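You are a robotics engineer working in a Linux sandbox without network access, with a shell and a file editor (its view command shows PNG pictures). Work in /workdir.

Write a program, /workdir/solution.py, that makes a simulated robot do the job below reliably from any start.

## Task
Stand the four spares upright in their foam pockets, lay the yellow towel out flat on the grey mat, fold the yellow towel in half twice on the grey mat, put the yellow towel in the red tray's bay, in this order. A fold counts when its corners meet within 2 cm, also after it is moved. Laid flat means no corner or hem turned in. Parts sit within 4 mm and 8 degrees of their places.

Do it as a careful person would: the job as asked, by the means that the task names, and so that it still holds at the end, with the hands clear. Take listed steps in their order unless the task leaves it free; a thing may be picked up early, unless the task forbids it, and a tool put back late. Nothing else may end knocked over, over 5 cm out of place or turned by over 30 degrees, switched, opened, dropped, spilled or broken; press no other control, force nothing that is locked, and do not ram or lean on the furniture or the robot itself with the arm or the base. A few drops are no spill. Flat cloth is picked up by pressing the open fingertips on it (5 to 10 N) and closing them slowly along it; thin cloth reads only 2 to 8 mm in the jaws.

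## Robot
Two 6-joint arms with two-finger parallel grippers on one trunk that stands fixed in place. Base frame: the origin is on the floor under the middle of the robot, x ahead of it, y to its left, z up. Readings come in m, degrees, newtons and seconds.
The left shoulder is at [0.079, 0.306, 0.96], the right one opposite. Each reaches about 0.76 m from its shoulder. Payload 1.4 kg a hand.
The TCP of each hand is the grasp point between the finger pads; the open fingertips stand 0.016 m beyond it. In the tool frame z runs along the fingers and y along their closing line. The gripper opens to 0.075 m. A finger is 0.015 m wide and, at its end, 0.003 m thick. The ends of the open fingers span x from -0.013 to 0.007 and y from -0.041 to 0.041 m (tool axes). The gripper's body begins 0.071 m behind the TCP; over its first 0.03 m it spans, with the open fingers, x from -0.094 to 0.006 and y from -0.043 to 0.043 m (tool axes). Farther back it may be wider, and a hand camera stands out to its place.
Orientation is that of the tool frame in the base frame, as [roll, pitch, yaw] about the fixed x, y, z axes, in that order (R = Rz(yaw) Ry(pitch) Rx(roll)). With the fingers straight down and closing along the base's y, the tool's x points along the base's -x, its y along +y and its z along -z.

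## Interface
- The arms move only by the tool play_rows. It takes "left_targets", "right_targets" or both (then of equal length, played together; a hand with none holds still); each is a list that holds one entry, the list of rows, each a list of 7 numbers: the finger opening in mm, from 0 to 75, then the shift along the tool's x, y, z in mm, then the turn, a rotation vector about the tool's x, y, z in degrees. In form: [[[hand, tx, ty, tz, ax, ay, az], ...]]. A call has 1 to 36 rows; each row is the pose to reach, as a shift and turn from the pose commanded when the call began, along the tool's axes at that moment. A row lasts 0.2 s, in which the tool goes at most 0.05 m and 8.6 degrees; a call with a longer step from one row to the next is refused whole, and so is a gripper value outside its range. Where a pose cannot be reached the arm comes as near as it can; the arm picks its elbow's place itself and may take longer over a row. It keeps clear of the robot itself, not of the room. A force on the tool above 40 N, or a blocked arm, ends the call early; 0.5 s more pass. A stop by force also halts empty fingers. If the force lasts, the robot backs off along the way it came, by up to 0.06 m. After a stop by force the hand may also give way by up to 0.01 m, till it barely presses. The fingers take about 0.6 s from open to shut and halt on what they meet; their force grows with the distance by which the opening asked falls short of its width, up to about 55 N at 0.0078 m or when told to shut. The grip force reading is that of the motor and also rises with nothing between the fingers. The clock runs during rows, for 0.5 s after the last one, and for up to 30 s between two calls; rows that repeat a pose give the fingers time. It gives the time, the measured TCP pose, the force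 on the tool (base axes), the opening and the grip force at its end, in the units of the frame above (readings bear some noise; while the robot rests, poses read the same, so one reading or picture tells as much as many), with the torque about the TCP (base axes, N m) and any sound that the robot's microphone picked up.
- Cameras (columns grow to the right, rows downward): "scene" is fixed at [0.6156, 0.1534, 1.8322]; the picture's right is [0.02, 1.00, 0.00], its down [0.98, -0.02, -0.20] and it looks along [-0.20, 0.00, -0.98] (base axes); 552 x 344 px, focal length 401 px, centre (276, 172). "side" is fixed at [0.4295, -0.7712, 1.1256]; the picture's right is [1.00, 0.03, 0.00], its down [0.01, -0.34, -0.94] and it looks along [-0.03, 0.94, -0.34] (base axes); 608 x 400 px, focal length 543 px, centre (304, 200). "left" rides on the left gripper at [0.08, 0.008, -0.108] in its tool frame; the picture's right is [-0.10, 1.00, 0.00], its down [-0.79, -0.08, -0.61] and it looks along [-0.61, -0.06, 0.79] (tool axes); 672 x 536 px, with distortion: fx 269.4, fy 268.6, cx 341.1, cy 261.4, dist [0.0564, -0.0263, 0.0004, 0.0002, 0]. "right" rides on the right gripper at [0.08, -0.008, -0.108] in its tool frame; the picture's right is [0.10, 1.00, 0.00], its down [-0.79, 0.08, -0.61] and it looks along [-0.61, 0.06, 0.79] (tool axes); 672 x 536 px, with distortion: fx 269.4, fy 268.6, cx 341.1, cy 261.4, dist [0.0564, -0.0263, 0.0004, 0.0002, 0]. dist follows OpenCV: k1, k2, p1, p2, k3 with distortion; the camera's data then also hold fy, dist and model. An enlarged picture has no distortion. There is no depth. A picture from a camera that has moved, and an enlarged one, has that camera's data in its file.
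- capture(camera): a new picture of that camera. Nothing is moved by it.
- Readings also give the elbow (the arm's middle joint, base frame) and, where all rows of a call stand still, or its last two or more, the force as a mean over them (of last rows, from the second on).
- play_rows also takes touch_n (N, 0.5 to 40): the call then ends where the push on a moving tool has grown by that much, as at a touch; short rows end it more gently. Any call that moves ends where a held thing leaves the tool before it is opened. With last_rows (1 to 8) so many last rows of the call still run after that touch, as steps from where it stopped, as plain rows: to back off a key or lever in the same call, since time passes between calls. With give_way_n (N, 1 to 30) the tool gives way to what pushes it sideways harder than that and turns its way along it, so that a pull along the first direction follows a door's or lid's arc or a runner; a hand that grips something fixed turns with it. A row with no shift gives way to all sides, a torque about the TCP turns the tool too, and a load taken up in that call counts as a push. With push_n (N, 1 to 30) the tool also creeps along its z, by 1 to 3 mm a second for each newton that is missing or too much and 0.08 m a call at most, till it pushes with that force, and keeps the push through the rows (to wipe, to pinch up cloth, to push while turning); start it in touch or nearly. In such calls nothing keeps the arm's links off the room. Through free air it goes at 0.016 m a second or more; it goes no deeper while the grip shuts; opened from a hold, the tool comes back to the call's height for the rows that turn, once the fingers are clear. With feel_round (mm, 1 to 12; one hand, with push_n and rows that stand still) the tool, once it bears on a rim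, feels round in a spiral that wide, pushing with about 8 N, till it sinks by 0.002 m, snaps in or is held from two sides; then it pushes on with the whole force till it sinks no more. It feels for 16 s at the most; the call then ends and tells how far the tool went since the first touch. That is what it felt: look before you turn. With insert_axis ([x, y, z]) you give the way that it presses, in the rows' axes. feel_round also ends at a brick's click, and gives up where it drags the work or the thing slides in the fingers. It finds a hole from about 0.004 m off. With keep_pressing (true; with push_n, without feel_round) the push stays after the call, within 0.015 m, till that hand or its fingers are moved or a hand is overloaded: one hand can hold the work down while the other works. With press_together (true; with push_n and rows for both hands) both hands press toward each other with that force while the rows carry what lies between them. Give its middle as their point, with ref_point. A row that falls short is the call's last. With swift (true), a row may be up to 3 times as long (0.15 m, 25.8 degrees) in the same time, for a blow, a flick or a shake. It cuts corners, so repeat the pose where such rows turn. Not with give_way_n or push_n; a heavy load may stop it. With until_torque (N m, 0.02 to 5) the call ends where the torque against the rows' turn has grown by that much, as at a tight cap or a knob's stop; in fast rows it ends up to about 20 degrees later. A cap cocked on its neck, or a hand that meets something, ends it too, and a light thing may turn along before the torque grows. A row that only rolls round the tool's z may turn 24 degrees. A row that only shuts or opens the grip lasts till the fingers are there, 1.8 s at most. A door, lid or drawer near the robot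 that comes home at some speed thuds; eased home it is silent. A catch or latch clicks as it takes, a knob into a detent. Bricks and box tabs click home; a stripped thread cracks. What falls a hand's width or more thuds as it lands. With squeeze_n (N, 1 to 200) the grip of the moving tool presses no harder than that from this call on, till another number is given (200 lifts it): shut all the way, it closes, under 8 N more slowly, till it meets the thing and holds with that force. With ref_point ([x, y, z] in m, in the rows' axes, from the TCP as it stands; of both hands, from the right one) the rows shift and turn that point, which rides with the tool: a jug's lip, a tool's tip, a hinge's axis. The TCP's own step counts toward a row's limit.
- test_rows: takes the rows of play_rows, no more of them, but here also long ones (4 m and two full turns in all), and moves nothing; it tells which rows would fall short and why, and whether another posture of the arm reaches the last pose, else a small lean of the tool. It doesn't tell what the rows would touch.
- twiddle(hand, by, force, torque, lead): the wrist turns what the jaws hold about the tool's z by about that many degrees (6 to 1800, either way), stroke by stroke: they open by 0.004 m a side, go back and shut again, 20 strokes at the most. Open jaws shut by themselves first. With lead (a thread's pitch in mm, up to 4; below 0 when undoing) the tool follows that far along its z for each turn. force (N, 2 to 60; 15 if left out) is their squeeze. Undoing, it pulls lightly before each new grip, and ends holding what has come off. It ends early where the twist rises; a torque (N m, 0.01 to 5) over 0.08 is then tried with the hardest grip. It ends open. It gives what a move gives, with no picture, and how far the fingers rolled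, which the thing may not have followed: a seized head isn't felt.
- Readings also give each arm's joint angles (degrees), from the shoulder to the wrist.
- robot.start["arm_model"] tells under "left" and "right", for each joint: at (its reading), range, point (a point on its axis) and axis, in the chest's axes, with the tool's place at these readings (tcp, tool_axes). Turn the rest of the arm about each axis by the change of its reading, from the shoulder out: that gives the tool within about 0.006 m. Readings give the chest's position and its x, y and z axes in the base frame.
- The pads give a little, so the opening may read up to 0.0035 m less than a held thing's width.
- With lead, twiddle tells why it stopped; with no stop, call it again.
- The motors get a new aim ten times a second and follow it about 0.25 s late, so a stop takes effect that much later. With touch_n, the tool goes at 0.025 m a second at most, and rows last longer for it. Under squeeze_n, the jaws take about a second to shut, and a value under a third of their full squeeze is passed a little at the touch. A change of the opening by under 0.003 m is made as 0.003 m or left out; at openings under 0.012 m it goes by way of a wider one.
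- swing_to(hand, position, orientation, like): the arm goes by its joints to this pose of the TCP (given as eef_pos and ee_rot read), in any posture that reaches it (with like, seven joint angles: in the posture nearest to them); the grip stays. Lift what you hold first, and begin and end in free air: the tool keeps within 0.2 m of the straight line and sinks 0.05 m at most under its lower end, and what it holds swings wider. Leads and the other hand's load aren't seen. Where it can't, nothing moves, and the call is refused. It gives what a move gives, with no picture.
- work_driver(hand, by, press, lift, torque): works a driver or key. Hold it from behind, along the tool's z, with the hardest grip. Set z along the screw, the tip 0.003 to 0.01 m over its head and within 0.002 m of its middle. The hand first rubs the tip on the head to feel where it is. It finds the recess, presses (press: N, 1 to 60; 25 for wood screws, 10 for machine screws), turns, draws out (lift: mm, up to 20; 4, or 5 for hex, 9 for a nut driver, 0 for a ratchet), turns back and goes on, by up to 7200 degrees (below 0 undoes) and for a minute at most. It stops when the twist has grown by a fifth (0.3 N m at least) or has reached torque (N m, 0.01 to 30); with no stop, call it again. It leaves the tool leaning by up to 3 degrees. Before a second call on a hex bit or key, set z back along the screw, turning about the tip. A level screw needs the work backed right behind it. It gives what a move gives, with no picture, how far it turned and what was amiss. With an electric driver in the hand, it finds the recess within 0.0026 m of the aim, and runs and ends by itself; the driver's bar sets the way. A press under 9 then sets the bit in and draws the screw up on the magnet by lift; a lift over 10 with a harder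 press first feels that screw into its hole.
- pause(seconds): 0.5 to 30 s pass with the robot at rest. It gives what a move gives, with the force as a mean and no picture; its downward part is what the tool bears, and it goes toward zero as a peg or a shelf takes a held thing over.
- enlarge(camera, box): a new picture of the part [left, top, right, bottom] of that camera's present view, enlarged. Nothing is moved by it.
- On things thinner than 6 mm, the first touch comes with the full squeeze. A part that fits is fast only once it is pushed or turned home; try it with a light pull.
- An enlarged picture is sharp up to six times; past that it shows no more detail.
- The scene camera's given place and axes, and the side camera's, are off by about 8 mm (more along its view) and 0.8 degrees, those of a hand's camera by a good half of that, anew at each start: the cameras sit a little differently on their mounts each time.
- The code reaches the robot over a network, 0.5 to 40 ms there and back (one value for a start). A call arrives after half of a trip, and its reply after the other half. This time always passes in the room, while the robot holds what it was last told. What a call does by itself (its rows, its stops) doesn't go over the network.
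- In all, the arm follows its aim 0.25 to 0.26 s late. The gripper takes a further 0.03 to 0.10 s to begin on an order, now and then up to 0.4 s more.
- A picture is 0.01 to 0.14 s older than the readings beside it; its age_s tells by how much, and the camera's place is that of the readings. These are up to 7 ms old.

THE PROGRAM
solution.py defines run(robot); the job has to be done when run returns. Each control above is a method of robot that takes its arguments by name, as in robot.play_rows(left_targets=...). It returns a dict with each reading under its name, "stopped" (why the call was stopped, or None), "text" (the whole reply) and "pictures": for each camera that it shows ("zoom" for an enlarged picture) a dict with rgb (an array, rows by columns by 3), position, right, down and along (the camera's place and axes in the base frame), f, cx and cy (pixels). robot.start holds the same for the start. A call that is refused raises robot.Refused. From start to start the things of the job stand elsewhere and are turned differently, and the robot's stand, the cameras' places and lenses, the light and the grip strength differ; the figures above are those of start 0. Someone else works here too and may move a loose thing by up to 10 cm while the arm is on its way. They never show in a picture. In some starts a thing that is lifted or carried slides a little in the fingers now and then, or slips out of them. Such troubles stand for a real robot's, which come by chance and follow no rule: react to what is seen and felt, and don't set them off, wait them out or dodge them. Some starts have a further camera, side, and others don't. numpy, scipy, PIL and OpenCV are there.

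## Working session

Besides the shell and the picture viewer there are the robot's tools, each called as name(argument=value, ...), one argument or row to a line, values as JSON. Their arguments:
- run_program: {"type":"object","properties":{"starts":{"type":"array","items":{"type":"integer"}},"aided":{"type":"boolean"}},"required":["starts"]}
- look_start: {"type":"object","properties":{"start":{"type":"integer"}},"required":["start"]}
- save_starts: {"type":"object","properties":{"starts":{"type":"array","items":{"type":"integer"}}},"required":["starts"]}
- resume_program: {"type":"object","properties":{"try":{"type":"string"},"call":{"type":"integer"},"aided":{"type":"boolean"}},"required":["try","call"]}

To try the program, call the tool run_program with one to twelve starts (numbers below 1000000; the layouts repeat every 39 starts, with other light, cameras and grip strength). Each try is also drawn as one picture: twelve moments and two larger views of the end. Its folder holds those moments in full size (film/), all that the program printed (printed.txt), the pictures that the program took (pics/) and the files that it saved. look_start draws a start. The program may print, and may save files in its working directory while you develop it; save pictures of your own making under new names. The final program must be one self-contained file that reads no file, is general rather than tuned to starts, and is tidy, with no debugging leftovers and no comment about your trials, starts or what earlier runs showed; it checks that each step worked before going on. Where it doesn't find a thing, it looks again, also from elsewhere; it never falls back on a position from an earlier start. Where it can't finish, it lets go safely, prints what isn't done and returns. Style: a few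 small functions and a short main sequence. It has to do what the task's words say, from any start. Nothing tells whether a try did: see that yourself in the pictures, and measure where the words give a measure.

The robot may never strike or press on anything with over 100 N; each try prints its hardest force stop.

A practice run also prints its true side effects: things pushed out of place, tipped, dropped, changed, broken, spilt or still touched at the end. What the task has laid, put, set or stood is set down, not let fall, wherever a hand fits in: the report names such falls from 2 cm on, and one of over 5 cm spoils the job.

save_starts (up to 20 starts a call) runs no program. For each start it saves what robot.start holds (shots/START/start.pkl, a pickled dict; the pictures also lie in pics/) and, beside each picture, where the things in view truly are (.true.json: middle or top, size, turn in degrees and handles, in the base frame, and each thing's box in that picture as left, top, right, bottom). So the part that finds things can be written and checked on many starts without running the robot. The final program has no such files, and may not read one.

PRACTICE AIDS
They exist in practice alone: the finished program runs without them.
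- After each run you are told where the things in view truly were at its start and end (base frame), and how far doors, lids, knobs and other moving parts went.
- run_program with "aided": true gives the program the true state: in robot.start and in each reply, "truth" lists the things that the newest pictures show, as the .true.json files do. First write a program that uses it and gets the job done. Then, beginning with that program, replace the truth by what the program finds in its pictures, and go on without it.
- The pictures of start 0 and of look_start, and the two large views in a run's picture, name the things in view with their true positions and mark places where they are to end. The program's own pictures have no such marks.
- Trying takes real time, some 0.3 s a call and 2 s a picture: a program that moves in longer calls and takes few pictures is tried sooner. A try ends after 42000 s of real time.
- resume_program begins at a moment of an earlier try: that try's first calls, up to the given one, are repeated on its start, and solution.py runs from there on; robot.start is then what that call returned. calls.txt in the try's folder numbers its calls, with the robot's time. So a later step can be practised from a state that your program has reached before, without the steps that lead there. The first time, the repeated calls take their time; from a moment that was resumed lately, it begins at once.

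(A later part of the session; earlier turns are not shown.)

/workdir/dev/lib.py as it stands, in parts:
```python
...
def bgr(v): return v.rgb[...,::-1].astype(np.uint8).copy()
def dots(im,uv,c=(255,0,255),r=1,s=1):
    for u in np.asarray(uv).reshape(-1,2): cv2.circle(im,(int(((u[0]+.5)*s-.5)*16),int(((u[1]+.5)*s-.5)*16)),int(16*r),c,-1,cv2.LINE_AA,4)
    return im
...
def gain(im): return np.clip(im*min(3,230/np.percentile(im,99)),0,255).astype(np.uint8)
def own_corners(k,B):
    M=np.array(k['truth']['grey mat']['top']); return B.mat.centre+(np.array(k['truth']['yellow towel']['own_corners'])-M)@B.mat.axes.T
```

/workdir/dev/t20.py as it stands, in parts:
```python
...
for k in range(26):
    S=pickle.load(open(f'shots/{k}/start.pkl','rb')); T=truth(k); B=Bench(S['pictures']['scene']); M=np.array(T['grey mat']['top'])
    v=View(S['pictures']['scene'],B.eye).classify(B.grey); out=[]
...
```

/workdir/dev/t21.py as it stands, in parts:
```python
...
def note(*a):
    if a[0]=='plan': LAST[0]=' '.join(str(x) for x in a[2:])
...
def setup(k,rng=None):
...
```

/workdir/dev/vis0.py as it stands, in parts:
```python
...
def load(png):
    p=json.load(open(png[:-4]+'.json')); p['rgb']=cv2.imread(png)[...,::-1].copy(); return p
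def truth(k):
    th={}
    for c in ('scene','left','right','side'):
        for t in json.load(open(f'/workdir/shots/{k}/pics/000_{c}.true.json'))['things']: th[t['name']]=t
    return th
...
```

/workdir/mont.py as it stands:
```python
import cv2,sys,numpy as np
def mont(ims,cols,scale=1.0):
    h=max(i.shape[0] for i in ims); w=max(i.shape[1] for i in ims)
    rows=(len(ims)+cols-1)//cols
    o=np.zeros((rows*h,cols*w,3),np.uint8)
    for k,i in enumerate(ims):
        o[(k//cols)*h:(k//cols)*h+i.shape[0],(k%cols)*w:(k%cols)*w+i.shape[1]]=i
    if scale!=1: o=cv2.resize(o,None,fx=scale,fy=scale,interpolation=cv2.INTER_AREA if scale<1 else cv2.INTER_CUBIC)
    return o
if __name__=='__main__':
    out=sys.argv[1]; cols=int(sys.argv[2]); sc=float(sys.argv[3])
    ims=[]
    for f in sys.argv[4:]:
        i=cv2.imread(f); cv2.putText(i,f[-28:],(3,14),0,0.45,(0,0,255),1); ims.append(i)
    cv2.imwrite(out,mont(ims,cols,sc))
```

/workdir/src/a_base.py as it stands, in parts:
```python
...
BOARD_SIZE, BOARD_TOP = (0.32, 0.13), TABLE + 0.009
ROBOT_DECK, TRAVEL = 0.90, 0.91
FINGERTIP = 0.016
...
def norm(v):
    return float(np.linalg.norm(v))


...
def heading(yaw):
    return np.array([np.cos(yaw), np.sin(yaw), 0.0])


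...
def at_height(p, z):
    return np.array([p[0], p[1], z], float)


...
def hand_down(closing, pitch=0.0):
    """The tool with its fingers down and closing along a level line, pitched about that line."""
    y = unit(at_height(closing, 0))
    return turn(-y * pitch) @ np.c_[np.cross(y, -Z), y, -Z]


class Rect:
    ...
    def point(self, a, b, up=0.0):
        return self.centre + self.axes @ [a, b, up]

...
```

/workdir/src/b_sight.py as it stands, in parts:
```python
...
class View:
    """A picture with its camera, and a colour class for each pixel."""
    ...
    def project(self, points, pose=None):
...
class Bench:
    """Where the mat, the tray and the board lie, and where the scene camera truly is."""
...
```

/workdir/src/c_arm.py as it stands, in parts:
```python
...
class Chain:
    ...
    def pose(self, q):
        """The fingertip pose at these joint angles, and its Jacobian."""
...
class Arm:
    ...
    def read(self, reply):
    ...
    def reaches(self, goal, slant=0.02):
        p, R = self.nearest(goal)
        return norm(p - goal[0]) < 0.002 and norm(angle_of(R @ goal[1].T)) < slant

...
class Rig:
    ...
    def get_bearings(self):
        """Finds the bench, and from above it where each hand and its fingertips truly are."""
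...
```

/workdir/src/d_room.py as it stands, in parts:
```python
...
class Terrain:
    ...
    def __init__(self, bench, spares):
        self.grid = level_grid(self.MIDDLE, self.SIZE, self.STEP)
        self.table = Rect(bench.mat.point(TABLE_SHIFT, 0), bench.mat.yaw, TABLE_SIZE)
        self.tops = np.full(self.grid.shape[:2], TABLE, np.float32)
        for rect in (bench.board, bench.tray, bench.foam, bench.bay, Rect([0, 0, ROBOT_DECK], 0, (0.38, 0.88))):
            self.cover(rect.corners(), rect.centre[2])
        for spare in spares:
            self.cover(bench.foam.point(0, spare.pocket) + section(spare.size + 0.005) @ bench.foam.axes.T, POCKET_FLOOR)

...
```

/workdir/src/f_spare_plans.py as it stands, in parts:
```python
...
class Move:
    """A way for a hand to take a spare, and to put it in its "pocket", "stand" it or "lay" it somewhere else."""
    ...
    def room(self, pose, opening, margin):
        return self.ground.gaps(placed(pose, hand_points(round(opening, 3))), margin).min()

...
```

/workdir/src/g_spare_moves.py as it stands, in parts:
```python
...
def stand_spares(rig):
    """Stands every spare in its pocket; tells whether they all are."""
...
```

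```bash
cd /workdir; cat src/j_towel.py; ls shots/9/pics shots/9 runs | head -80
```

```text
# ---------------------------------------------------------------- spreading the towel

DIAGONAL = norm(TOWEL_SIZE)


def take_any_corner(rig, outline, tried):
    """Takes the crispest corner that a hand can reach and that has not been tried; returns the hand."""
    for corner in outline.corners()[:8]:
        if all(norm(corner.point - point) > 0.02 for point in tried):
            pinches = [corner_pinch(rig, hand, corner) for hand in HANDS]
            pinch = min(pinches, key=lambda way: way.cost + 0.5 * (way.hand == "left"))
            if pinch.cost < np.inf:
                tried.append(corner.point)
                take(rig, pinch)
                tried.clear()
                return pinch.hand
    tried.clear()
    raise Trouble("no corner of the towel can be reached")


def take_second_corner(rig, holder, choose):
    """While one hand holds the towel, the other takes the corner that choose finds; tells whether it did."""
    for _ in range(3):
        corner = choose(see_towel(rig, [OTHER[holder]]))
        pinch = corner and corner_pinch(rig, OTHER[holder], corner)
        if not pinch or pinch.cost == np.inf:
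            break
        try:
            take(rig, pinch)
            return True
        except Trouble as trouble:
            note("TROUBLE", trouble)  #dbg
            check_hold(rig, [holder])
    note("TROUBLE no second corner")  #dbg
    return False


def take_lowest_corner(rig, holder):
    """Hangs the towel from one hand, trails its lowest corner on the mat, and takes that with the other."""
    arm, way = rig.arm[holder], unit([0.22, 0.26 * SIDE[holder], 0])
    start = work_centre(rig) - 0.09 * X - 0.14 * SIDE[holder] * Y
    start[1] += SIDE[holder] * max(0.0, norm((start - arm.base)[:2]) - 0.62) * 1.2
    R = hand_down(way * SIDE[holder])
    rise = [(at_height(arm.pose[0], max(arm.pose[0][2], TABLE + 0.12)), arm.aim[1]),
            (at_height(work_centre(rig), TABLE + 0.3), R), (start + (DIAGONAL + 0.015) * Z, R)]
    trail = [(start + a * way + (DIAGONAL - b) * Z, R) for a, b in ((0.08, 0.04), (0.2, 0.13), (0.36, 0.31))]
    rig.park([OTHER[holder]])
    carry(rig, {holder: rise}, step=0.04)
    carry(rig, {holder: trail})
    return take_second_corner(rig, holder, lambda outline: min(
        outline.corners(), key=lambda corner: corner.point @ way + 0.015 * min(corner.flaw, 4)))


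def long_hem(outline, end):
    """The corner whose long hem runs to this end of the towel's diagonal, with that hem's exposure."""
    found = [(0.0, None)]
    for corner in outline.corners():
        line = at_height(end - corner.point, 0)
        edge = max(corner.edges, key=lambda e: e @ line)
        if corner.flaw < 3 and 0.28 < norm(line) < 0.41 and edge @ unit(line) > 0.9 and line[0] > 0.08:
            found.append((outline.exposure(corner, edge), corner))
    note("hems", end, [(round(s, 2), c.point[:2].round(3).tolist()) for s, c in found[1:]])  #dbg
    return max(found, key=lambda pair: pair[0])


def take_upper_flap(rig, line):
    """Lays down the towel that hangs by its diagonal, and changes one grip for the corner of the upper flap.

    Returns the hand that kept its grip, and whether the other has the corner."""
    line.lay(0.2, 0.055, lean=0.35)
    outline = see_towel(rig, [])
    holder = max(HANDS, key=lambda hand: long_hem(outline, rig.arm[hand].pose[0])[0])
    rig.grip([OTHER[holder]], 0.03)
    return holder, take_second_corner(rig, holder, lambda seen: long_hem(seen, rig.arm[holder].pose[0])[1])


def take_long_side(rig, outline):
    """Takes both ends of a long side if the towel lies nearly open; tells whether it did."""
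    corners, pairs = outline.corners() if outline.area > 0.65 * np.prod(TOWEL_SIZE) else [], []
    for a in corners:
        for b in corners:
            line = a.point - b.point
            if line[1] > 0.15 and -0.07 < norm(line) - TOWEL_SIZE[1] < 0.02:
                along = {"left": max(a.edges, key=lambda e: -e @ line), "right": max(b.edges, key=lambda e: e @ line)}
                if min(-along["left"] @ unit(line), along["right"] @ unit(line)) > 0.88:
                    pinches = [hem_pinch(rig, hand, corner, along[hand], camera=-along[hand])
                               for hand, corner in zip(HANDS, (a, b))]
                    pairs.append((a.flaw + b.flaw + 3 * sum(pinch.cost for pinch in pinches), pinches))
    cost, pinches = min(pairs, key=lambda pair: pair[0], default=(np.inf, None))
    if cost < 12:
        take(rig, *pinches)
    return cost < 12


class Line:
    """The towel hanging from both hands, pulled taut between them."""

    def __init__(self, rig):
        self.rig, self.centre = rig, work_centre(rig) - TOWEL_SIZE[0] / 2 * X
        line = rig.arm["left"].pose[0] - rig.arm["right"].pose[0]
        square = turn(Z * (np.pi / 2 - bearing(line)))
        self.turns = {hand: hand_down(square @ rig.arm[hand].aim[1][:, 1]) for hand in HANDS}
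        self.span, top = max(0.2, norm(line) - 0.02), TOWEL_SIZE[0] + 0.02
        rising = {hand: (at_height(arm.pose[0], max(arm.pose[0][2], TABLE + 0.12)), arm.aim[1])
                  for hand, arm in rig.arm.items()}
        carry(rig, {hand: [rising[hand], self.pose(hand, -0.02, top)] for hand in HANDS})
        while self.span < DIAGONAL and self.gap() > self.span - 0.011:
            self.span += 0.022
            carry(rig, {hand: self.pose(hand, -0.02, top) for hand in HANDS})
        note("stretch", round(self.span, 3), round(self.gap(), 3))  #dbg
        self.span = self.gap() - 0.003

    def gap(self):
        return norm(self.rig.arm["left"].pose[0] - self.rig.arm["right"].pose[0])

    def pose(self, hand, ahead, height, lean=0.0):
        place = self.centre + [ahead, SIDE[hand] * self.span / 2, height]
        return place, turn(-SIDE[hand] * lean * X) @ self.turns[hand]

    def lay(self, depth, end_height, lean=0.0):
        """Draws the hands away from the robot and down, so that cloth of this depth settles behind them."""
        way = [(-0.05, depth + 0.02), (0.01, depth - 0.015), (0.55 * depth, 0.48 * depth),
               (depth - 0.02, 0.022 + end_height, lean), (depth, end_height, lean)]
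        carry(self.rig, {hand: [self.pose(hand, *point) for point in way] for hand in HANDS})


def find_long_side(rig, holder):
    """From a hold anywhere on the towel, works on until the hands hold a long side; returns its line."""
    for _ in range(6):
        if not take_lowest_corner(rig, holder):
            continue
        line = Line(rig)
        if line.span > 0.39:
            holder, taken = take_upper_flap(rig, line)
            if not taken:
                continue
            line = Line(rig)
        if 0.315 < line.span < 0.385:
            return line
        rig.grip([holder], 0.03)
        holder = OTHER[holder]
    raise Trouble("no long side of the towel was found")


def spread_towel(rig, outline, tried):
    """Hangs the towel up by a long side and lays it out on the mat."""
    line = Line(rig) if take_long_side(rig, outline) else find_long_side(rig, take_any_corner(rig, outline, tried))
    line.lay(TOWEL_SIZE[0] - 0.02, 0.008)
    let_go(rig, {hand: X for hand in HANDS})


def lies_flat(rig, outline):
    """Whether the towel shows as its full rectangle, with four crisp corners, on the mat and square to the robot."""
    box, corners = outline.box(), outline.corners()[:4]
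    missing = max(min(norm(corner.point - point) for corner in corners) for point in box.corners())
    note("flat?", box.size, round(np.degrees(box.yaw), 1), round(outline.area / np.prod(TOWEL_SIZE), 3), round(missing, 4), [round(c.flaw, 1) for c in corners], rig.bench.mat.outside(outline.points).max().round(4), box.centre - work_centre(rig))  #dbg
    return (outline.area > 0.985 * np.prod(TOWEL_SIZE) and missing < 0.017 and corners[-1].flaw < 1.7
            and abs(box.yaw) < 0.14 and np.abs(box.size - TOWEL_SIZE - 0.006).max() < 0.014
            and rig.bench.mat.outside(outline.points).max() < 0.003)


# ---------------------------------------------------------------- folding and stowing

def fold_over(rig, outline, across, sides, inset, layers, tab, flop):
    """Takes a hem near the corner on each hand's side, and lays these corners on the ones across from them."""
    pinches, corners = [], {}
    for hand, side in sides.items():
        start, end = corners[hand] = outline.tip(side - across), outline.tip(side + across)
        pinches.append(Pinch(rig, hand, outline.nearest(start - inset * side), end - start, layers=layers, tab=tab,
                             camera=side if len(sides) == 2 else None, steady=True))
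    take(rig, *pinches)
    lifted, ways, ends = Outline(rig.overview(work_centre(rig), 0.24)), {}, {}
    glance(rig, "lifted")  #dbg
    for pinch in pinches:
        side, (start, end) = sides[pinch.hand], corners[pinch.hand]
        if norm(lifted.tip(side + across) - end) < 0.025:
            end = lifted.tip(side + across)
        a, R = pinch.hem + tab * pinch.inward, hand_down(pinch.closing)
        b = a + end - start - (2 * (a - start) @ pinch.inward + flop) * pinch.inward + 0.002 * (len(sides) - 1) * side
        arc = ((0.2, 0.26), (0.5, 0.43), (0.78, 0.27), (0.95, 0.14))
        ways[pinch.hand] = [(a + (b - a) * along + norm(b - a) * up * Z, R) for along, up in arc]
        ends[pinch.hand] = b + (0.005 + 2 * layers * LAYER) * Z, R
        note("FOLD", pinch.hand, "start", rel(rig, start), "end", rel(rig, corners[pinch.hand][1]), rel(rig, end), "a", rel(rig, a), "b", rel(rig, b), "w", rig.arm[pinch.hand].width)  #dbg
    carry(rig, ways, step=0.025)
    for hand in ends:
        rig.look(hand)
    carry(rig, ends, step=0.01)
    rig.settle(ends, 0.004, 1)
    if LOOKS: [rig.look(hand) for hand in ends]; glance(rig, "placed")  #dbg
    let_go(rig, {pinch.hand: pinch.inward for pinch in pinches})


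def fold_away(rig, outline):
    """Folds the near long side onto the far one."""
    ahead, left, _ = outline.box().axes.T
    fold_over(rig, outline, ahead, {"left": left, "right": -left}, INSET, 1, P["tab1"], 0.005)


def fold_across(rig, outline):
    """Folds the left end of the strip onto the right one."""
    ahead, left, _ = outline.box().axes.T
    fold_over(rig, outline, -left, {"left": ahead}, P["inset2"], 2, P["tab2"], 0.004)


def stow(rig, outline):
    """Takes the folded towel by its near edge and lays it in the bay."""
    box, bay = outline.box(), rig.bench.bay
    pinch = Pinch(rig, "right", box.point(-box.size[0] / 2, 0), box.axes[:, 0], -Y, 4, P["tab3"], steady=True)
    take(rig, pinch)
    R, depth = hand_down(turn(Z * (bay.yaw - box.yaw)) @ pinch.closing), box.size[0] - pinch.tab
    high, near = depth + 0.055, pinch.tab - box.size[0] / 2
    carry(rig, {"right": [(pinch.hem + [0.075, 0, 0.08], R), (pinch.hem + [0.11, 0, high], R),
                          (bay.point(near + depth - 0.01, 0, high), R)]}, step=0.025)
    if LOOKS: rig.look("right"); glance(rig, "hanging")  #dbg
    way = ((depth - 0.02, depth + 0.01), (0.55 * depth, 0.75 * depth), (0.015, 0.04), (0, 0.02))
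    carry(rig, {"right": [(bay.point(near + a, 0, up), R) for a, up in way]}, step=0.02)
    if LOOKS: rig.look("right"); glance(rig, "placed")  #dbg
    let_go(rig, {"right": -bay.axes[:, 0]})
runs:
003_start0
004_start0
005_start12
005_start19
005_start9
006_start0
006_start1
006_start14
006_start17
006_start2
006_start3
006_start4
006_start5
006_start6
006_start7
006_start8
006_start9
007_start1
007_start12
007_start19
007_start5
007_start9
008_start1
008_start12
008_start19
008_start3
008_start4
008_start9
009_start1
009_start11
009_start12
009_start14
009_start16
009_start19
009_start24
009_start3
009_start4
009_start5
009_start6
009_start9
010_start12
010_start19
010_start5
010_start9
011_start0
011_start16
011_start17
011_start6
012_start14
012_start16
012_start17
012_start19
012_start2
012_start6
012_start7
012_start9
013_start13
013_start14
013_start16
013_start17
013_start19
013_start2
013_start21
013_start22
013_start3
013_start6
013_start7
013_start9

shots/9:
pics
start.pkl

shots/9/pics:
000_left.json
000_left.png
000_left.true.json
000_right.json
000_right.png
```

look_start(
  start=9,
)

```text
t: 0.0
left_eef_pos: [0.2802, 0.2811, 0.9767]
left_ee_rot: [179.5, 0.4, 179.7]
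left_force: [0.2, 0.2, -1.0]
left_wrist_torque: [0.0, -0.01, 0.01]
left_grip_width: 0.0749
left_gripper_force: 0.0
left_joint angles: [4.4, -1.9, 0.0, 107.1, 74.4, 90.5, 4.2]
left_elbow: [0.071, 0.2989, 1.224]
right_eef_pos: [0.2679, 0.0309, 0.9799]
right_ee_rot: [179.4, -0.3, -179.1]
right_force: [-0.2, 0.5, 0.0]
right_wrist_torque: [0.02, 0.0, -0.02]
right_grip_width: 0.0749
right_gripper_force: 0.1
right_joint angles: [52.5, 33.7, 0.0, 60.9, 85.2, 89.4, 51.6]
right_elbow: [0.161, -0.1679, 1.1799]
chest position: [0.0001, 0.0, 0.9601]
chest axes: [[1.0, 0.0, 0.0], [0.0, 1.0, 0.0], [0.0, 0.0, 1.0]]
pictures: runs/014_start9/pics/000_scene.png, runs/014_start9/pics/000_right.png, runs/014_start9/pics/000_left.png, runs/014_start9/pics/000_side.png
```

View /workdir/runs/014_start9/pics/000_scene.png

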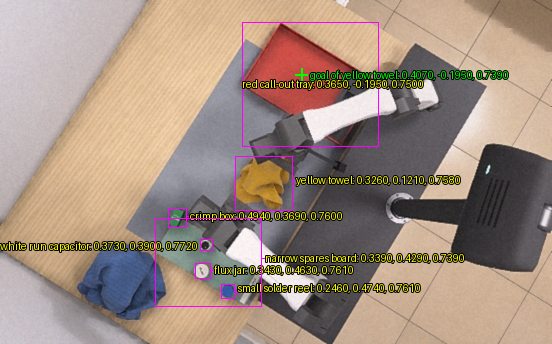

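View /workdir/runs/014_start9/pics/000_side.png

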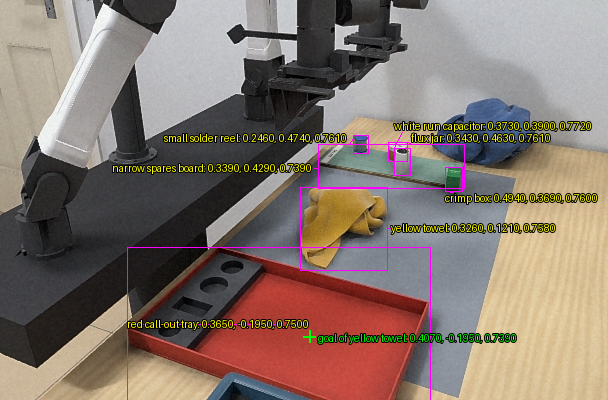

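```bash
cd /workdir; cat > dev/t22.py <<'EOF'
exec(open('/workdir/dev/t21.py').read().split("if __name__")[0])
rig=setup(9); B=rig.bench; arm=rig.arm['right']
print(np.degrees(arm.true.range).round())
for s in rig.spares:
    p=at_height(B.foam.point(0,s.pocket),POCKET_FLOOR+0.027-0.008); print(s.name,p,norm((p-arm.base)[:2]))
    m=Move(rig,s,'right','pocket')
    for pitch in (-0.4,-0.2,0,0.2,0.4):
        line=''
        for k in range(24):
            R=hand_down(heading(k*np.pi/12),pitch); w=s.size[1]+0.008
            rm=m.room((p,R),w,0.002)>0.001; re=arm.reaches((p,R))
            line+={(1,1):'#',(1,0):'r',(0,1):'c',(0,0):'.'}[(int(rm),int(re))]
        print(f'  {pitch:5.1f}',line)
print(hand_down(heading(0)), hand_down(heading(np.pi/2),0.3))
EOF
python3 dev/t22.py
```

```text
[[-148.  -88.    2.  -88.    2. -118.]
 [ 173.  118.  175.   88.  178.  118.]]
crimp box [ 0.2323 -0.223   0.761 ] 0.1886314925986644
   -0.4 cccccccccccccccccc.....c
   -0.2 ccccccccccccccccc......c
    0.0 ccccccccccccccccc.......
    0.2 cccccccccccccccc........
    0.4 .cccccccccccccc.........
flux jar [ 0.2323 -0.165   0.761 ] 0.21881005461358485
   -0.4 cccccccccccccccccc......
   -0.2 cccccccccccccccccc......
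    0.0 .cccccccccccccccc.......
    0.2 .cccccccccccccccc.......
    0.4 ..cccccccccccccc........
solder reel [ 0.2323 -0.111   0.761 ] 0.2556830850877703
   -0.4 .cccccccccccccccccc.....
   -0.2 .ccccccccccccccccc......
    0.0 .ccccccccccccccccc......
    0.2 ..ccccccccccccccc.......
    0.4 ...cccccccccccccc.......
capacitor [ 0.2323 -0.277   0.761 ] 0.17372921458407617
   -0.4 cccccccccccccccc......cc
   -0.2 cccccccccccccccc......cc
    0.0 cccccccccccccccc......cc
    0.2 ccccccccccccccc........c
    0.4 cccccccccccccc..........
[[ 0.  1.  0.]
 [ 1.  0.  0.]
 [ 0.  0. -1.]] [[-0.9553  0.      0.2955]
 [ 0.      1.     -0.    ]
 [-0.2955  0.     -0.9553]]
```

```bash
cd /workdir; cat dev/crop.py dev/show.py; ls runs/013_start9 runs/013_start9/film | head -60; cat shots/9/pics/000_side.json
```

```text
exec(open('/workdir/dev/lib.py').read())
ims=[]; cols=int(sys.argv[1]); half=int(sys.argv[2]); size=int(sys.argv[3])
for spec in sys.argv[4:]:
    d,ids=spec.split(':')
    for i in ids.split(','):
        f=glob.glob(f'runs/{d}/v{int(i):03d}_*.pkl')[0]; k,B,v=kept(f); h=f.split('_')[-1][:-4]; p,R=k['arms'][h]['pose']
        u=v.project(p).round().astype(int); s=size/(2*half); M=np.float32([[s,0,size/2-s*u[0]],[0,s,size/2-s*u[1]]])
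        im=cv2.warpAffine(gain(bgr(v)),M,(size,size),flags=cv2.INTER_CUBIC); w=k['arms'][h]['width']
        for q in (p+R[:,1]*w/2,p-R[:,1]*w/2): dots(im,v.project(q)@M[:,:2].T+M[:,2],(0,0,255),2)
        if k['truth'] and 'yellow towel' in k['truth']: dots(im,v.project(own_corners(k,B))@M[:,:2].T+M[:,2],(255,0,0),2)
        cv2.putText(im,f"{d.split('start')[-1]}:{i} {h} w={w*1000:.1f}",(3,14),0,0.45,(255,255,255),1); ims.append(im)
cv2.imwrite('v/a.png',mont(ims,cols))
import sys,pickle,glob,cv2,numpy as np
sys.path[:0]=['/workdir']
from mont import mont
def show(d,ids,cols=4,size=400,out='v/a.png',gain=True):
    ims=[]
    for f in sorted(glob.glob(d+'/v*.pkl')):
        n=int(f.split('/v')[-1][:3]); tag=f.split('_')[-1][:-4]
        if n in ids or tag in ids:
            k=pickle.load(open(f,'rb')); im=k['picture']['rgb'][...,::-1].copy()
            if gain: im=np.clip(im*min(3,230/np.percentile(im,99)),0,255).astype(np.uint8)
            im=cv2.resize(im,None,fx=size/im.shape[1],fy=size/im.shape[1],interpolation=cv2.INTER_AREA)
            cv2.putText(im,f"{d.split('start')[-1]}:{n} {tag} t={k['t']}",(3,14),0,0.45,(0,0,255),1); ims.append(im)
    return ims
if __name__=='__main__':
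    cols=int(sys.argv[1]); size=int(sys.argv[2]); ims=[]
    for spec in sys.argv[3:]:
        d,ids=spec.split(':'); ids=[int(i) if i.isdigit() else i for i in ids.split(',')]
        ims+=show('runs/'+d,ids,size=size)
    cv2.imwrite('v/a.png',mont(ims,cols))
runs/013_start9:
calls.txt
film
film.png
log.txt
pics
printed.txt
solution.py
v001_left.pkl
v002_right.pkl
v003_left.pkl
v004_right.pkl
v005_left.pkl
v006_right.pkl
v007_zoom.pkl
v008_zoom.pkl
v009_zoom.pkl
v010_zoom.pkl
v011_zoom.pkl
v012_zoom.pkl
v013_left.pkl
v014_near.pkl
v015_right.pkl
v016_near.pkl
v017_left.pkl
v018_near.pkl
v019_right.pkl
v020_near.pkl
v021_left.pkl
v022_near.pkl
v023_left.pkl
v024_near.pkl
v025_zoom.pkl
v026_zoom.pkl
v027_left.pkl
v028_zoom.pkl
v029_zoom.pkl
v030_right.pkl
v031_zoom.pkl
v032_zoom.pkl
v033_zoom.pkl
v034_zoom.pkl
v035_zoom.pkl
v036_zoom.pkl
v037_right.pkl
v038_zoom.pkl
v039_zoom.pkl
v040_zoom.pkl
v041_zoom.pkl
v042_left.pkl
v043_zoom.pkl
v044_zoom.pkl
v045_left.pkl
v046_zoom.pkl
v047_zoom.pkl
v048_right.pkl
v049_zoom.pkl
v050_zoom.pkl
v051_zoom.pkl
v052_zoom.pkl
{"position": [0.6404, -0.7325, 1.2582], "right": [0.9122, 0.4098, 0.0], "down": [0.1902, -0.4234, -0.8858], "along": [-0.363, 0.808, -0.4642], "f": 549.5, "cx": 304.0, "cy": 200.0, "age_s": 0.126}
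```

```bash
cd /workdir; cat > dev/t23.py <<'EOF'
exec(open('/workdir/dev/lib.py').read())
ims=[]
for k in (9,12,14,19):
    st=pickle.load(open(f'shots/{k}/start.pkl','rb'))
    for cam in ('scene','side'):
        if cam not in st['pictures']: continue
        pic=st['pictures'][cam]; v=View(pic)
        if cam=='scene':
            b=Bench(pic); M=np.array(truth(k)['grey mat']['top']); Q=b.mat.axes.T; v.pose=(M+Q@(b.eye[0]-b.mat.centre),Q@b.eye[1])
        im=cv2.resize(gain(bgr(v))//2*2,None,fx=1.6,fy=1.6); im=(255*(im/255.)**0.6).astype(np.uint8)
        for x,z,c in ((0.175,0.89,(0,0,255)),(0.175,0.81,(0,255,0))):
            dots(im,v.project(np.array([[x,y,z] for y in np.arange(-0.44,0.45,0.04)])),c,1.5,1.6)
        cv2.putText(im,f'{k} {cam} {v.pose[0].round(2)}',(3,14),0,.5,(0,0,255)); ims.append(im[:640,:900])
cv2.imwrite('v/a.png',mont(ims[:6],2))
EOF
python3 dev/t23.py
```

```text
(no output)
```

View /workdir/v/a.png

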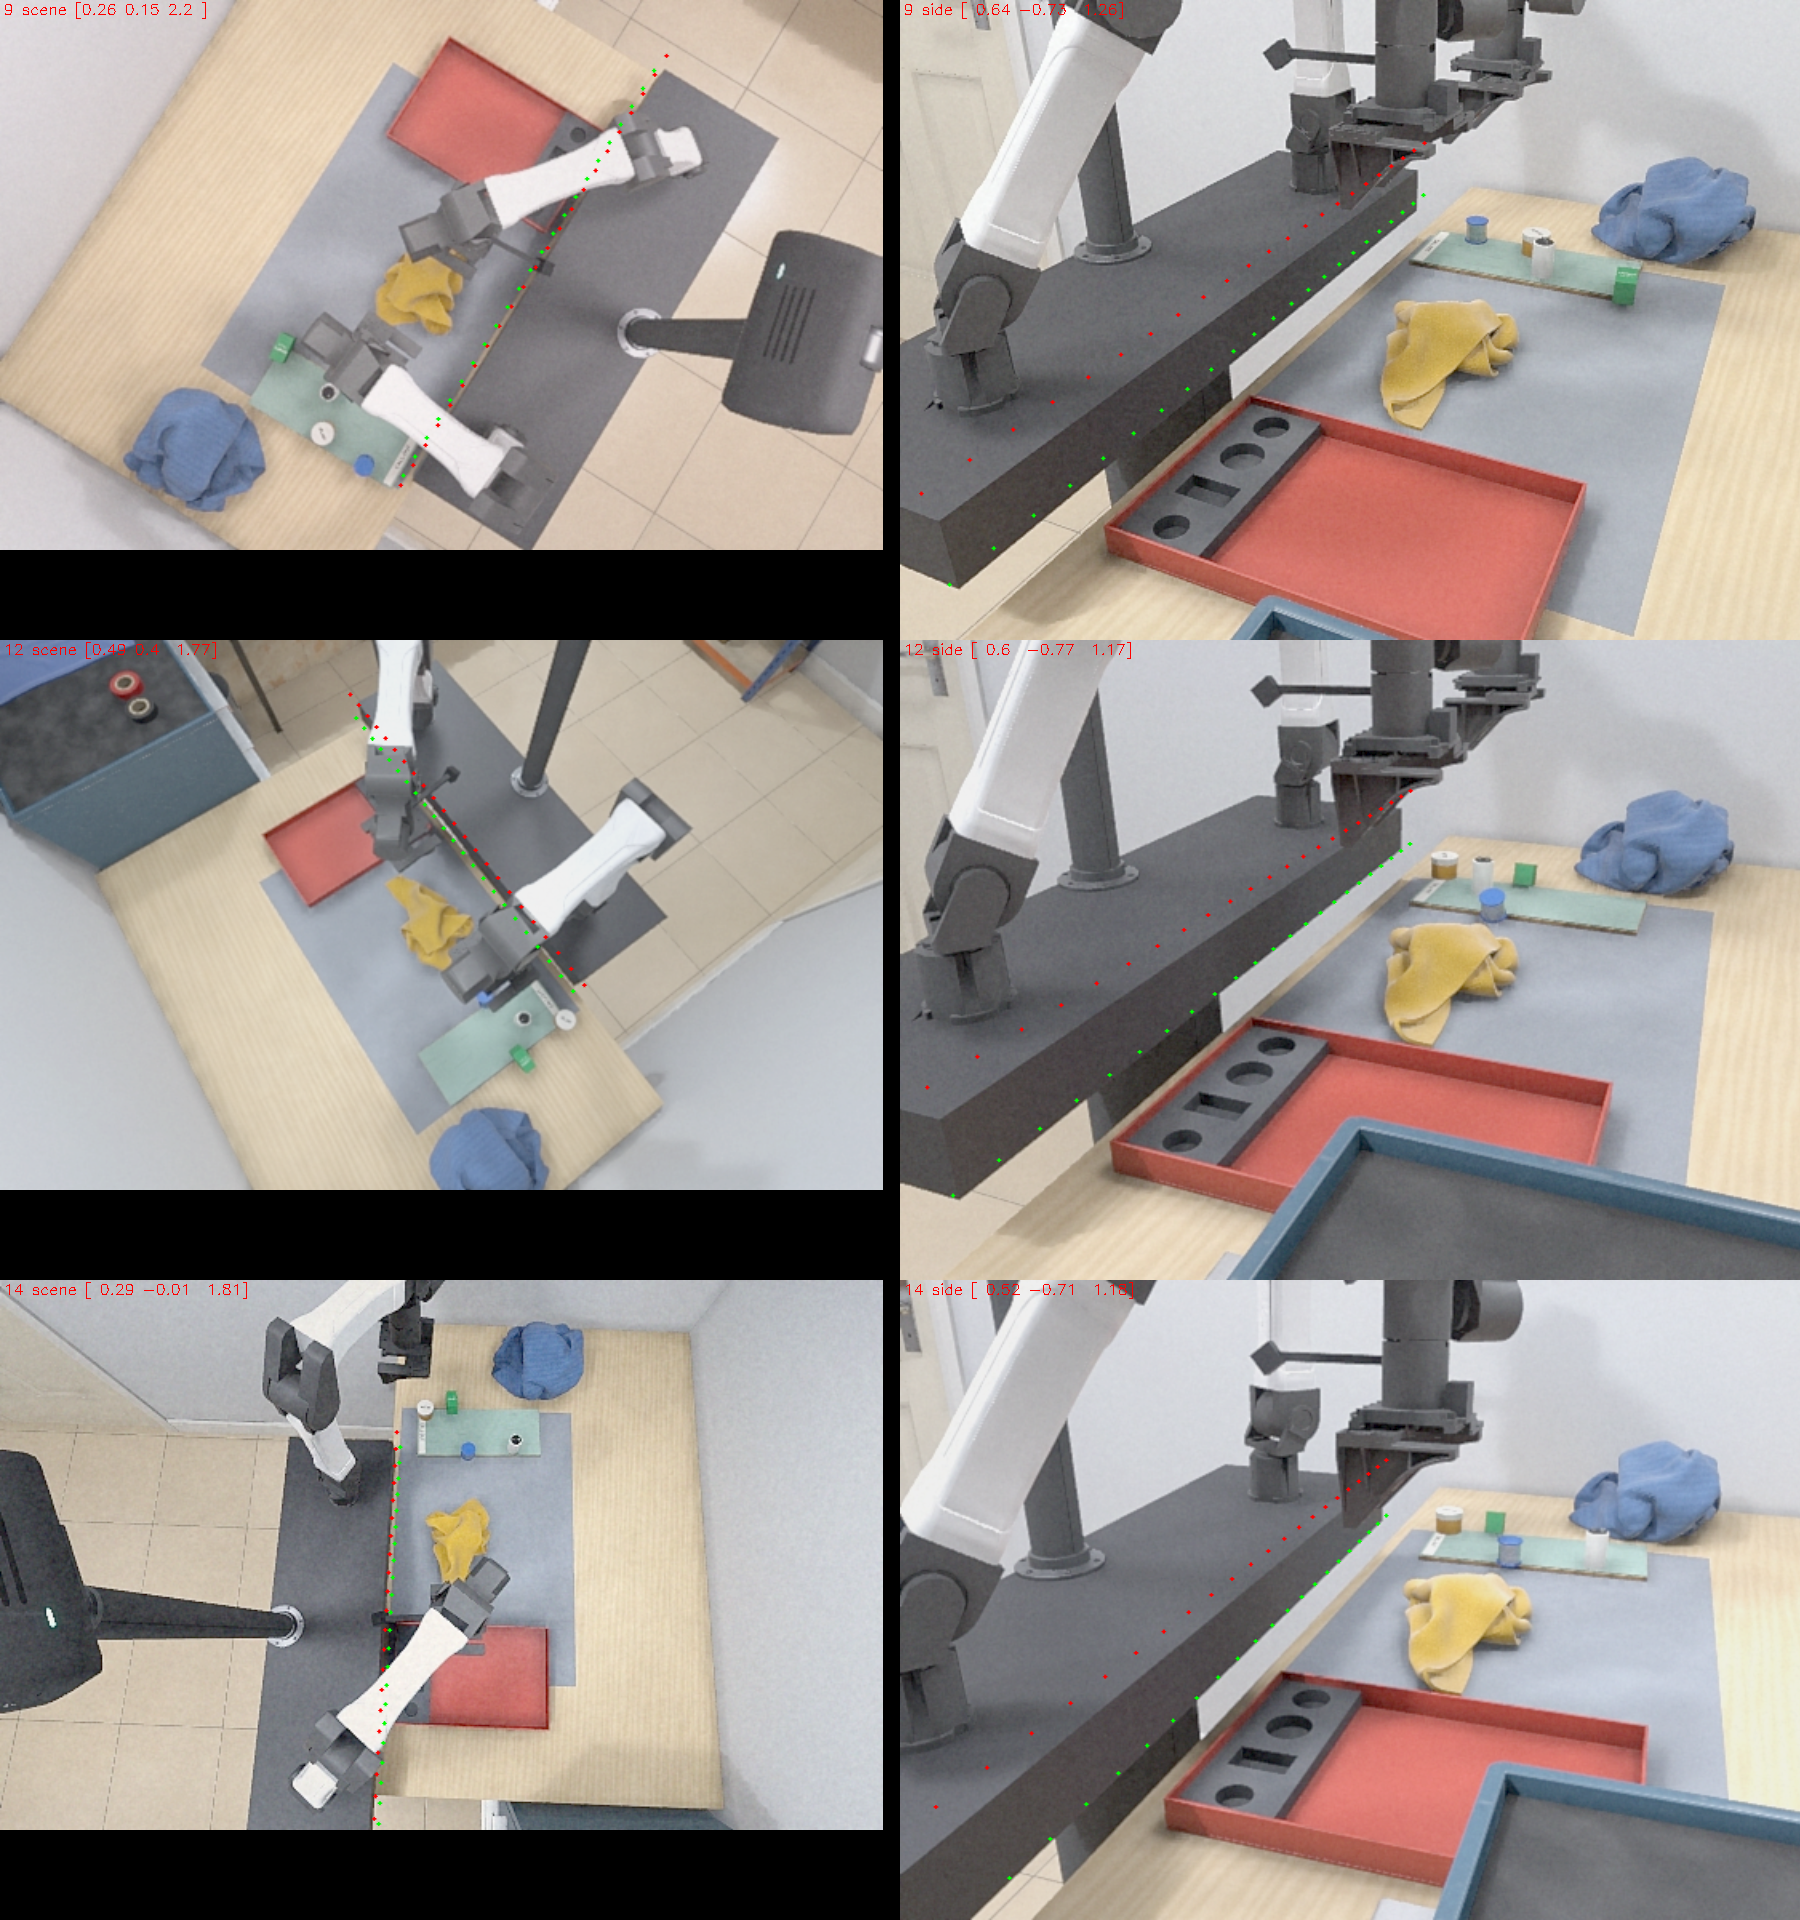

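```bash
cd /workdir; cat > dev/t24.py <<'EOF'
exec(open('/workdir/dev/lib.py').read())
from scipy.optimize import least_squares
def view(k,cam):
    st=pickle.load(open(f'shots/{k}/start.pkl','rb')); pic=st['pictures'][cam]; v=View(pic)
    if cam=='scene':
        b=Bench(pic); M=np.array(truth(k)['grey mat']['top']); Q=b.mat.axes.T; v.pose=(M+Q@(b.eye[0]-b.mat.centre),Q@b.eye[1])
    return v
obs=[(9,'side','rt',(40,519)),(9,'side','rb',(58,588)),(9,'side','lt',(516,171)),(9,'side','lb',(516,208)),(9,'scene','rt',(665,71)),(12,'side','rt',(42,476)),(12,'side','rb',(57,557)),(12,'side','lt',(500,172)),(12,'side','lb',(500,212)),(12,'scene','lt',(575,345)),(14,'scene','lt',(393,161)),(14,'side','lb',(482,235))]
V={(k,c):view(k,c) for k,c,_,_ in obs}
def res(x): return np.ravel([V[k,c].project(np.array([x[0],x[1]*(1 if n[0]=='l' else -1),x[2] if n[1]=='t' else x[3]]))-np.array(u)/1.6 for k,c,n,u in obs])
r=least_squares(res,[.17,.42,.87,.8],loss='soft_l1'); print(r.x,res(r.x).round(1))
print(pickle.load(open('shots/9/start.pkl','rb'))['arm_model']['right']['point'])
EOF
python3 dev/t24.py
```

```text
[0.1675 0.429  0.8577 0.7975] [-1.4 -0.6 -0.3 -2.8 -0.1 -3.6 -0.5 -2.6 -2.5 -1.6 -0.1  2.5  1.9  0.4  1.4  0.6  1.2  0.4  2.  -2.8  0.7  0.7 -2.3  6.3]
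[[0.06, -0.3, -0.0409], [0.0722, -0.2841, 0.0], [0.0722, -0.2841, 0.0], [0.1612, -0.168, 0.2197], [0.3127, 0.0295, 0.2601], [0.337, 0.0611, 0.1863], [0.3127, 0.0301, 0.1509]]
```

```bash
cd /workdir; sed -i 's/ROBOT_DECK, TRAVEL = 0.90, 0.91/DECK_SIZE, DECK_TOP, TRAVEL = (0.35, 0.88), 0.865, 0.91/' src/a_base.py; sed -i 's/Rect(\[0, 0, ROBOT_DECK\], 0, (0.38, 0.88))/Rect(DECK_TOP * Z, 0, DECK_SIZE)/' src/d_room.py; grep -n ROBOT_DECK src/*; python3 dev/t22.py | head -24; time python3 dev/t21.py 9 12 14 19 21
```

```text
[[-148.  -88.    2.  -88.    2. -118.]
 [ 173.  118.  175.   88.  178.  118.]]
crimp box [ 0.2323 -0.223   0.761 ] 0.1886314925986644
   -0.4 c#ccccccccc#cccccc.....c
   -0.2 cc#########cccccc......c
    0.0 cc#########cccccc.......
    0.2 cccccccccccccccc........
    0.4 .cccccccccccccc.........
flux jar [ 0.2323 -0.165   0.761 ] 0.21881005461358485
   -0.4 cccccccccccccccccc......
   -0.2 cc#########ccccccc......
    0.0 .cc#######ccccccc.......
    0.2 .cccccccccccccccc.......
    0.4 ..cccccccccccccc........
solder reel [ 0.2323 -0.111   0.761 ] 0.2556830850877703
   -0.4 .cccccccccccccccccc.....
   -0.2 .c####cccccccccccc......
    0.0 .cc####cc#cccccccc......
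    0.2 ..ccccccccccccccc.......
    0.4 ...cccccccccccccc.......
capacitor [ 0.2323 -0.277   0.761 ] 0.17372921458407617
   -0.4 cccccccccccccccc......cc
   -0.2 ccccccc####ccccc......cc
    0.0 ccc#######cccccc......cc
== 9 [0.39  0.135]
crimp [0.49 0.37] T0 left stand price 0.00 tries 1 pick tilt 0 place tilt 0 open 0.020 [0.375 0.035 0.751] 0.3s up 0.031 miss 0.000
      right pocket price 0.03 tries 1 pick tilt 0 place tilt 0 open 0.020 [ 0.2323 -0.223   0.758 ] 0.1s up 0.040 miss 0.000
flux  [0.34 0.46] T0 left stand price 0.00 tries 1 pick tilt 0 place tilt 0 open 0.020 [0.375  0.035  0.7517] 1.1s up 0.035 miss 0.000
      right pocket price 0.03 tries 1 pick tilt 0 place tilt 0 open 0.020 [ 0.2323 -0.165   0.7587] 0.2s up 0.040 miss 0.000
solde [0.25 0.47] T0 left stand price 0.03 tries 1 pick tilt 0 place tilt 0 open 0.020 [0.285 0.02  0.752] 1.0s up 0.080 miss 0.000
      right pocket price 0.00 tries 1 pick tilt 0 place tilt 0 open 0.020 [ 0.2323 -0.111   0.759 ] 0.2s up 0.048 miss 0.000
capac [0.37 0.39] T0 left stand price 0.00 tries 1 pick tilt 0 place tilt 0 open 0.020 [0.375 0.035 0.76 ] 1.2s up 0.031 miss 0.000
      right pocket price 0.03 tries 1 pick tilt 0 place tilt 0 open 0.020 [ 0.2323 -0.277   0.767 ] 0.2s up 0.039 miss 0.000
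== 12 [0.39  0.135]
crimp [0.34 0.49] T18 left stand price 0.18 tries 1 pick tilt 7 place tilt 11 open 0.020 [ 0.27  -0.025  0.751] 0.2s up 0.079 miss 0.000
      right pocket price 0.29 tries 1 pick tilt 0 place tilt 0 open 0.020 [ 0.2323 -0.223   0.758 ] 0.1s up 0.040 miss 0.000
flux  [0.22 0.48] T0 left stand price 0.10 tries 1 pick tilt 0 place tilt 0 open 0.020 [ 0.27   -0.025   0.7517] 0.8s up 0.082 miss 0.000
      right pocket price 0.00 tries 1 pick tilt 0 place tilt 0 open 0.020 [ 0.2323 -0.165   0.7587] 0.2s up 0.041 miss 0.000
solde [0.33 0.34] T22 left stand price 0.49 tries 1 pick tilt 22 place tilt 0 open 0.020 [ 0.27  -0.025  0.752] 0.6s up 0.079 miss 0.000
      right pocket price 0.00 tries 1 pick tilt 0 place tilt 0 open 0.020 [ 0.2323 -0.111   0.759 ] 0.2s up 0.048 miss 0.000
capac [0.29 0.42] T0 left stand price 0.00 tries 1 pick tilt 0 place tilt 0 open 0.020 [ 0.27  -0.025  0.76 ] 1.3s up 0.079 miss 0.000
      right pocket price 0.00 tries 1 pick tilt 0 place tilt 0 open 0.020 [ 0.2323 -0.277   0.767 ] 0.2s up 0.040 miss 0.000
== 14 [0.39  0.235]
crimp [0.3  0.59] T16 left stand price 0.12 tries 1 pick tilt 5 place tilt 11 open 0.020 [0.3   0.075 0.751] 0.2s up 0.086 miss 0.000
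      right pocket price 0.09 tries 1 pick tilt 0 place tilt 0 open 0.020 [ 0.2323 -0.123   0.758 ] 0.1s up 0.040 miss 0.000
flux  [0.23 0.56] T0 left stand price 0.00 tries 1 pick tilt 0 place tilt 0 open 0.020 [0.285  0.075  0.7517] 1.2s up 0.079 miss 0.000
      right pocket price 0.00 tries 1 pick tilt 0 place tilt 0 open 0.020 [ 0.2323 -0.065   0.7587] 0.2s up 0.063 miss 0.000
solde [0.34 0.46] T0 left stand price 0.00 tries 1 pick tilt 0 place tilt 0 open 0.020 [0.33  0.075 0.752] 1.2s up 0.031 miss 0.000
      right pocket price 0.04 tries 1 pick tilt 0 place tilt 0 open 0.020 [ 0.2323 -0.011   0.759 ] 0.2s up 0.063 miss 0.000
capac [0.46 0.48] T0 left stand price 0.00 tries 1 pick tilt 0 place tilt 0 open 0.020 [0.33  0.075 0.76 ] 1.4s up 0.031 miss 0.000
      right pocket price 0.04 tries 1 pick tilt 0 place tilt 0 open 0.020 [ 0.2323 -0.177   0.767 ] 0.2s up 0.049 miss 0.000
== 19 [0.39  0.135]
crimp [0.28 0.36] T0 left stand price 0.16 tries 1 pick tilt 0 place tilt 0 open 0.020 [0.285 0.065 0.751] 0.2s up 0.084 miss 0.000
      right pocket price 0.23 tries 1 pick tilt 0 place tilt 0 open 0.020 [ 0.2323 -0.223   0.758 ] 0.1s up 0.040 miss 0.000
flux  [0.2 0.5] T16 left stand price 0.19 tries 1 pick tilt 5 place tilt 11 open 0.020 [0.285  0.065  0.7517] 1.1s up 0.092 miss 0.000
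      right pocket price 0.00 tries 1 pick tilt 0 place tilt 0 open 0.020 [ 0.2323 -0.165   0.7587] 0.2s up 0.040 miss 0.000
solde [0.44 0.37] T0 left stand price 0.00 tries 1 pick tilt 0 place tilt 0 open 0.020 [0.345 0.065 0.752] 1.1s up 0.031 miss 0.000
      right pocket price 0.05 tries 1 pick tilt 0 place tilt 0 open 0.020 [ 0.2323 -0.111   0.759 ] 0.2s up 0.048 miss 0.000
capac [0.44 0.46] T0 left stand price 0.00 tries 1 pick tilt 0 place tilt 0 open 0.020 [0.345 0.065 0.76 ] 1.1s up 0.033 miss 0.000
      right pocket price 0.05 tries 1 pick tilt 0 place tilt 0 open 0.020 [ 0.2323 -0.277   0.767 ] 0.2s up 0.039 miss 0.000
== 21 [0.49  0.185]
crimp [0.57 0.43] T0 left stand price 0.39 tries 1 pick tilt 11 place tilt 11 open 0.020 [0.325 0.085 0.751] 0.3s up 0.058 miss 0.000
      right pocket price 0.08 tries 1 pick tilt 0 place tilt 0 open 0.020 [ 0.3323 -0.173   0.758 ] 0.1s up 0.040 miss 0.000
flux  [0.41 0.4 ] T0 left stand price 0.00 tries 1 pick tilt 0 place tilt 0 open 0.020 [0.295  0.1    0.7517] 1.2s up 0.031 miss 0.000
      right pocket price 0.05 tries 1 pick tilt 0 place tilt 0 open 0.020 [ 0.3323 -0.115   0.7587] 0.2s up 0.040 miss 0.000
solde [0.32 0.45] T0 left stand price 0.00 tries 1 pick tilt 0 place tilt 0 open 0.020 [0.295 0.1   0.752] 1.3s up 0.031 miss 0.000
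      right pocket price 0.05 tries 1 pick tilt 0 place tilt 0 open 0.020 [ 0.3323 -0.061   0.759 ] 0.2s up 0.048 miss 0.000
capac [0.52 0.57] T90 left lay price 1.13 tries 1 pick tilt 11 place tilt 11 open 0.014 [0.295  0.1    0.7498] 0.5s up 0.043 miss 0.000
      left stand price 1.38 tries 10 pick tilt 45 place tilt 45 open 0.008 [0.325 0.13  0.76 ] 0.3s up 0.030 miss 0.000
      right pocket price 0.19 tries 1 pick tilt 11 place tilt 11 open 0.020 [ 0.3323 -0.227   0.767 ] 0.2s up 0.051 miss 0.000
real	0m31.320s
user	0m30.922s
sys	0m0.210s
```

```bash
cd /workdir; cat > dev/head.py <<'EOF'
import glob, traceback
for _f in sorted(glob.glob('/workdir/src/[a-z]_*.py'))+['/workdir/dev/aid.py']: exec(compile(open(_f).read(),_f,'exec'))
EOF
cat dev/head.py > solution.py; cat >> solution.py <<'EOF'
def run(robot):
    global LIMIT
    LIMIT=330
    rig=Rig(robot); rig.get_bearings()
    try: note('RESULT',stand_spares(rig),rig.t)
    except Exception: note('CRASH',traceback.format_exc()); raise
EOF
cat dev/lg.sh dev/fl.sh
```

```text
for d in "$@"; do echo "== $d"; grep -E "^(TOWEL|STOP|SHORT|TROUBLE|END|flat|stretch|STOWED)" runs/$d/log.txt | awk '/^TOWEL/{o=$0; sub(/.*open /,"",o); split(o,a," "); s=s" |"$2"@"int($3)":"a[1]; next} /^stretch/{s=s" span"$3; next} /^flat/{next} {s=s" <"substr($0,1,60)">"} END{print s}'; done
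for d in "$@"; do echo "== $d"; awk '/^PARAMS/{p=1; print prev; print} /^TOWEL/{prev=$0} /^STOWED/{p=0} p&&/^(TOWEL|FOLD|GLANCE|TROUBLE)/{print}' runs/$d/log.txt | sed -E 's/np.float64//g; s/d01,12,23,30,02,13=/d=/; s/ at \[[^]]*\]//; s/ area [0-9.]+//; s/ open [0-9.]+//; s/, /,/g; s/ +/ /g' | cut -c1-190; done
```

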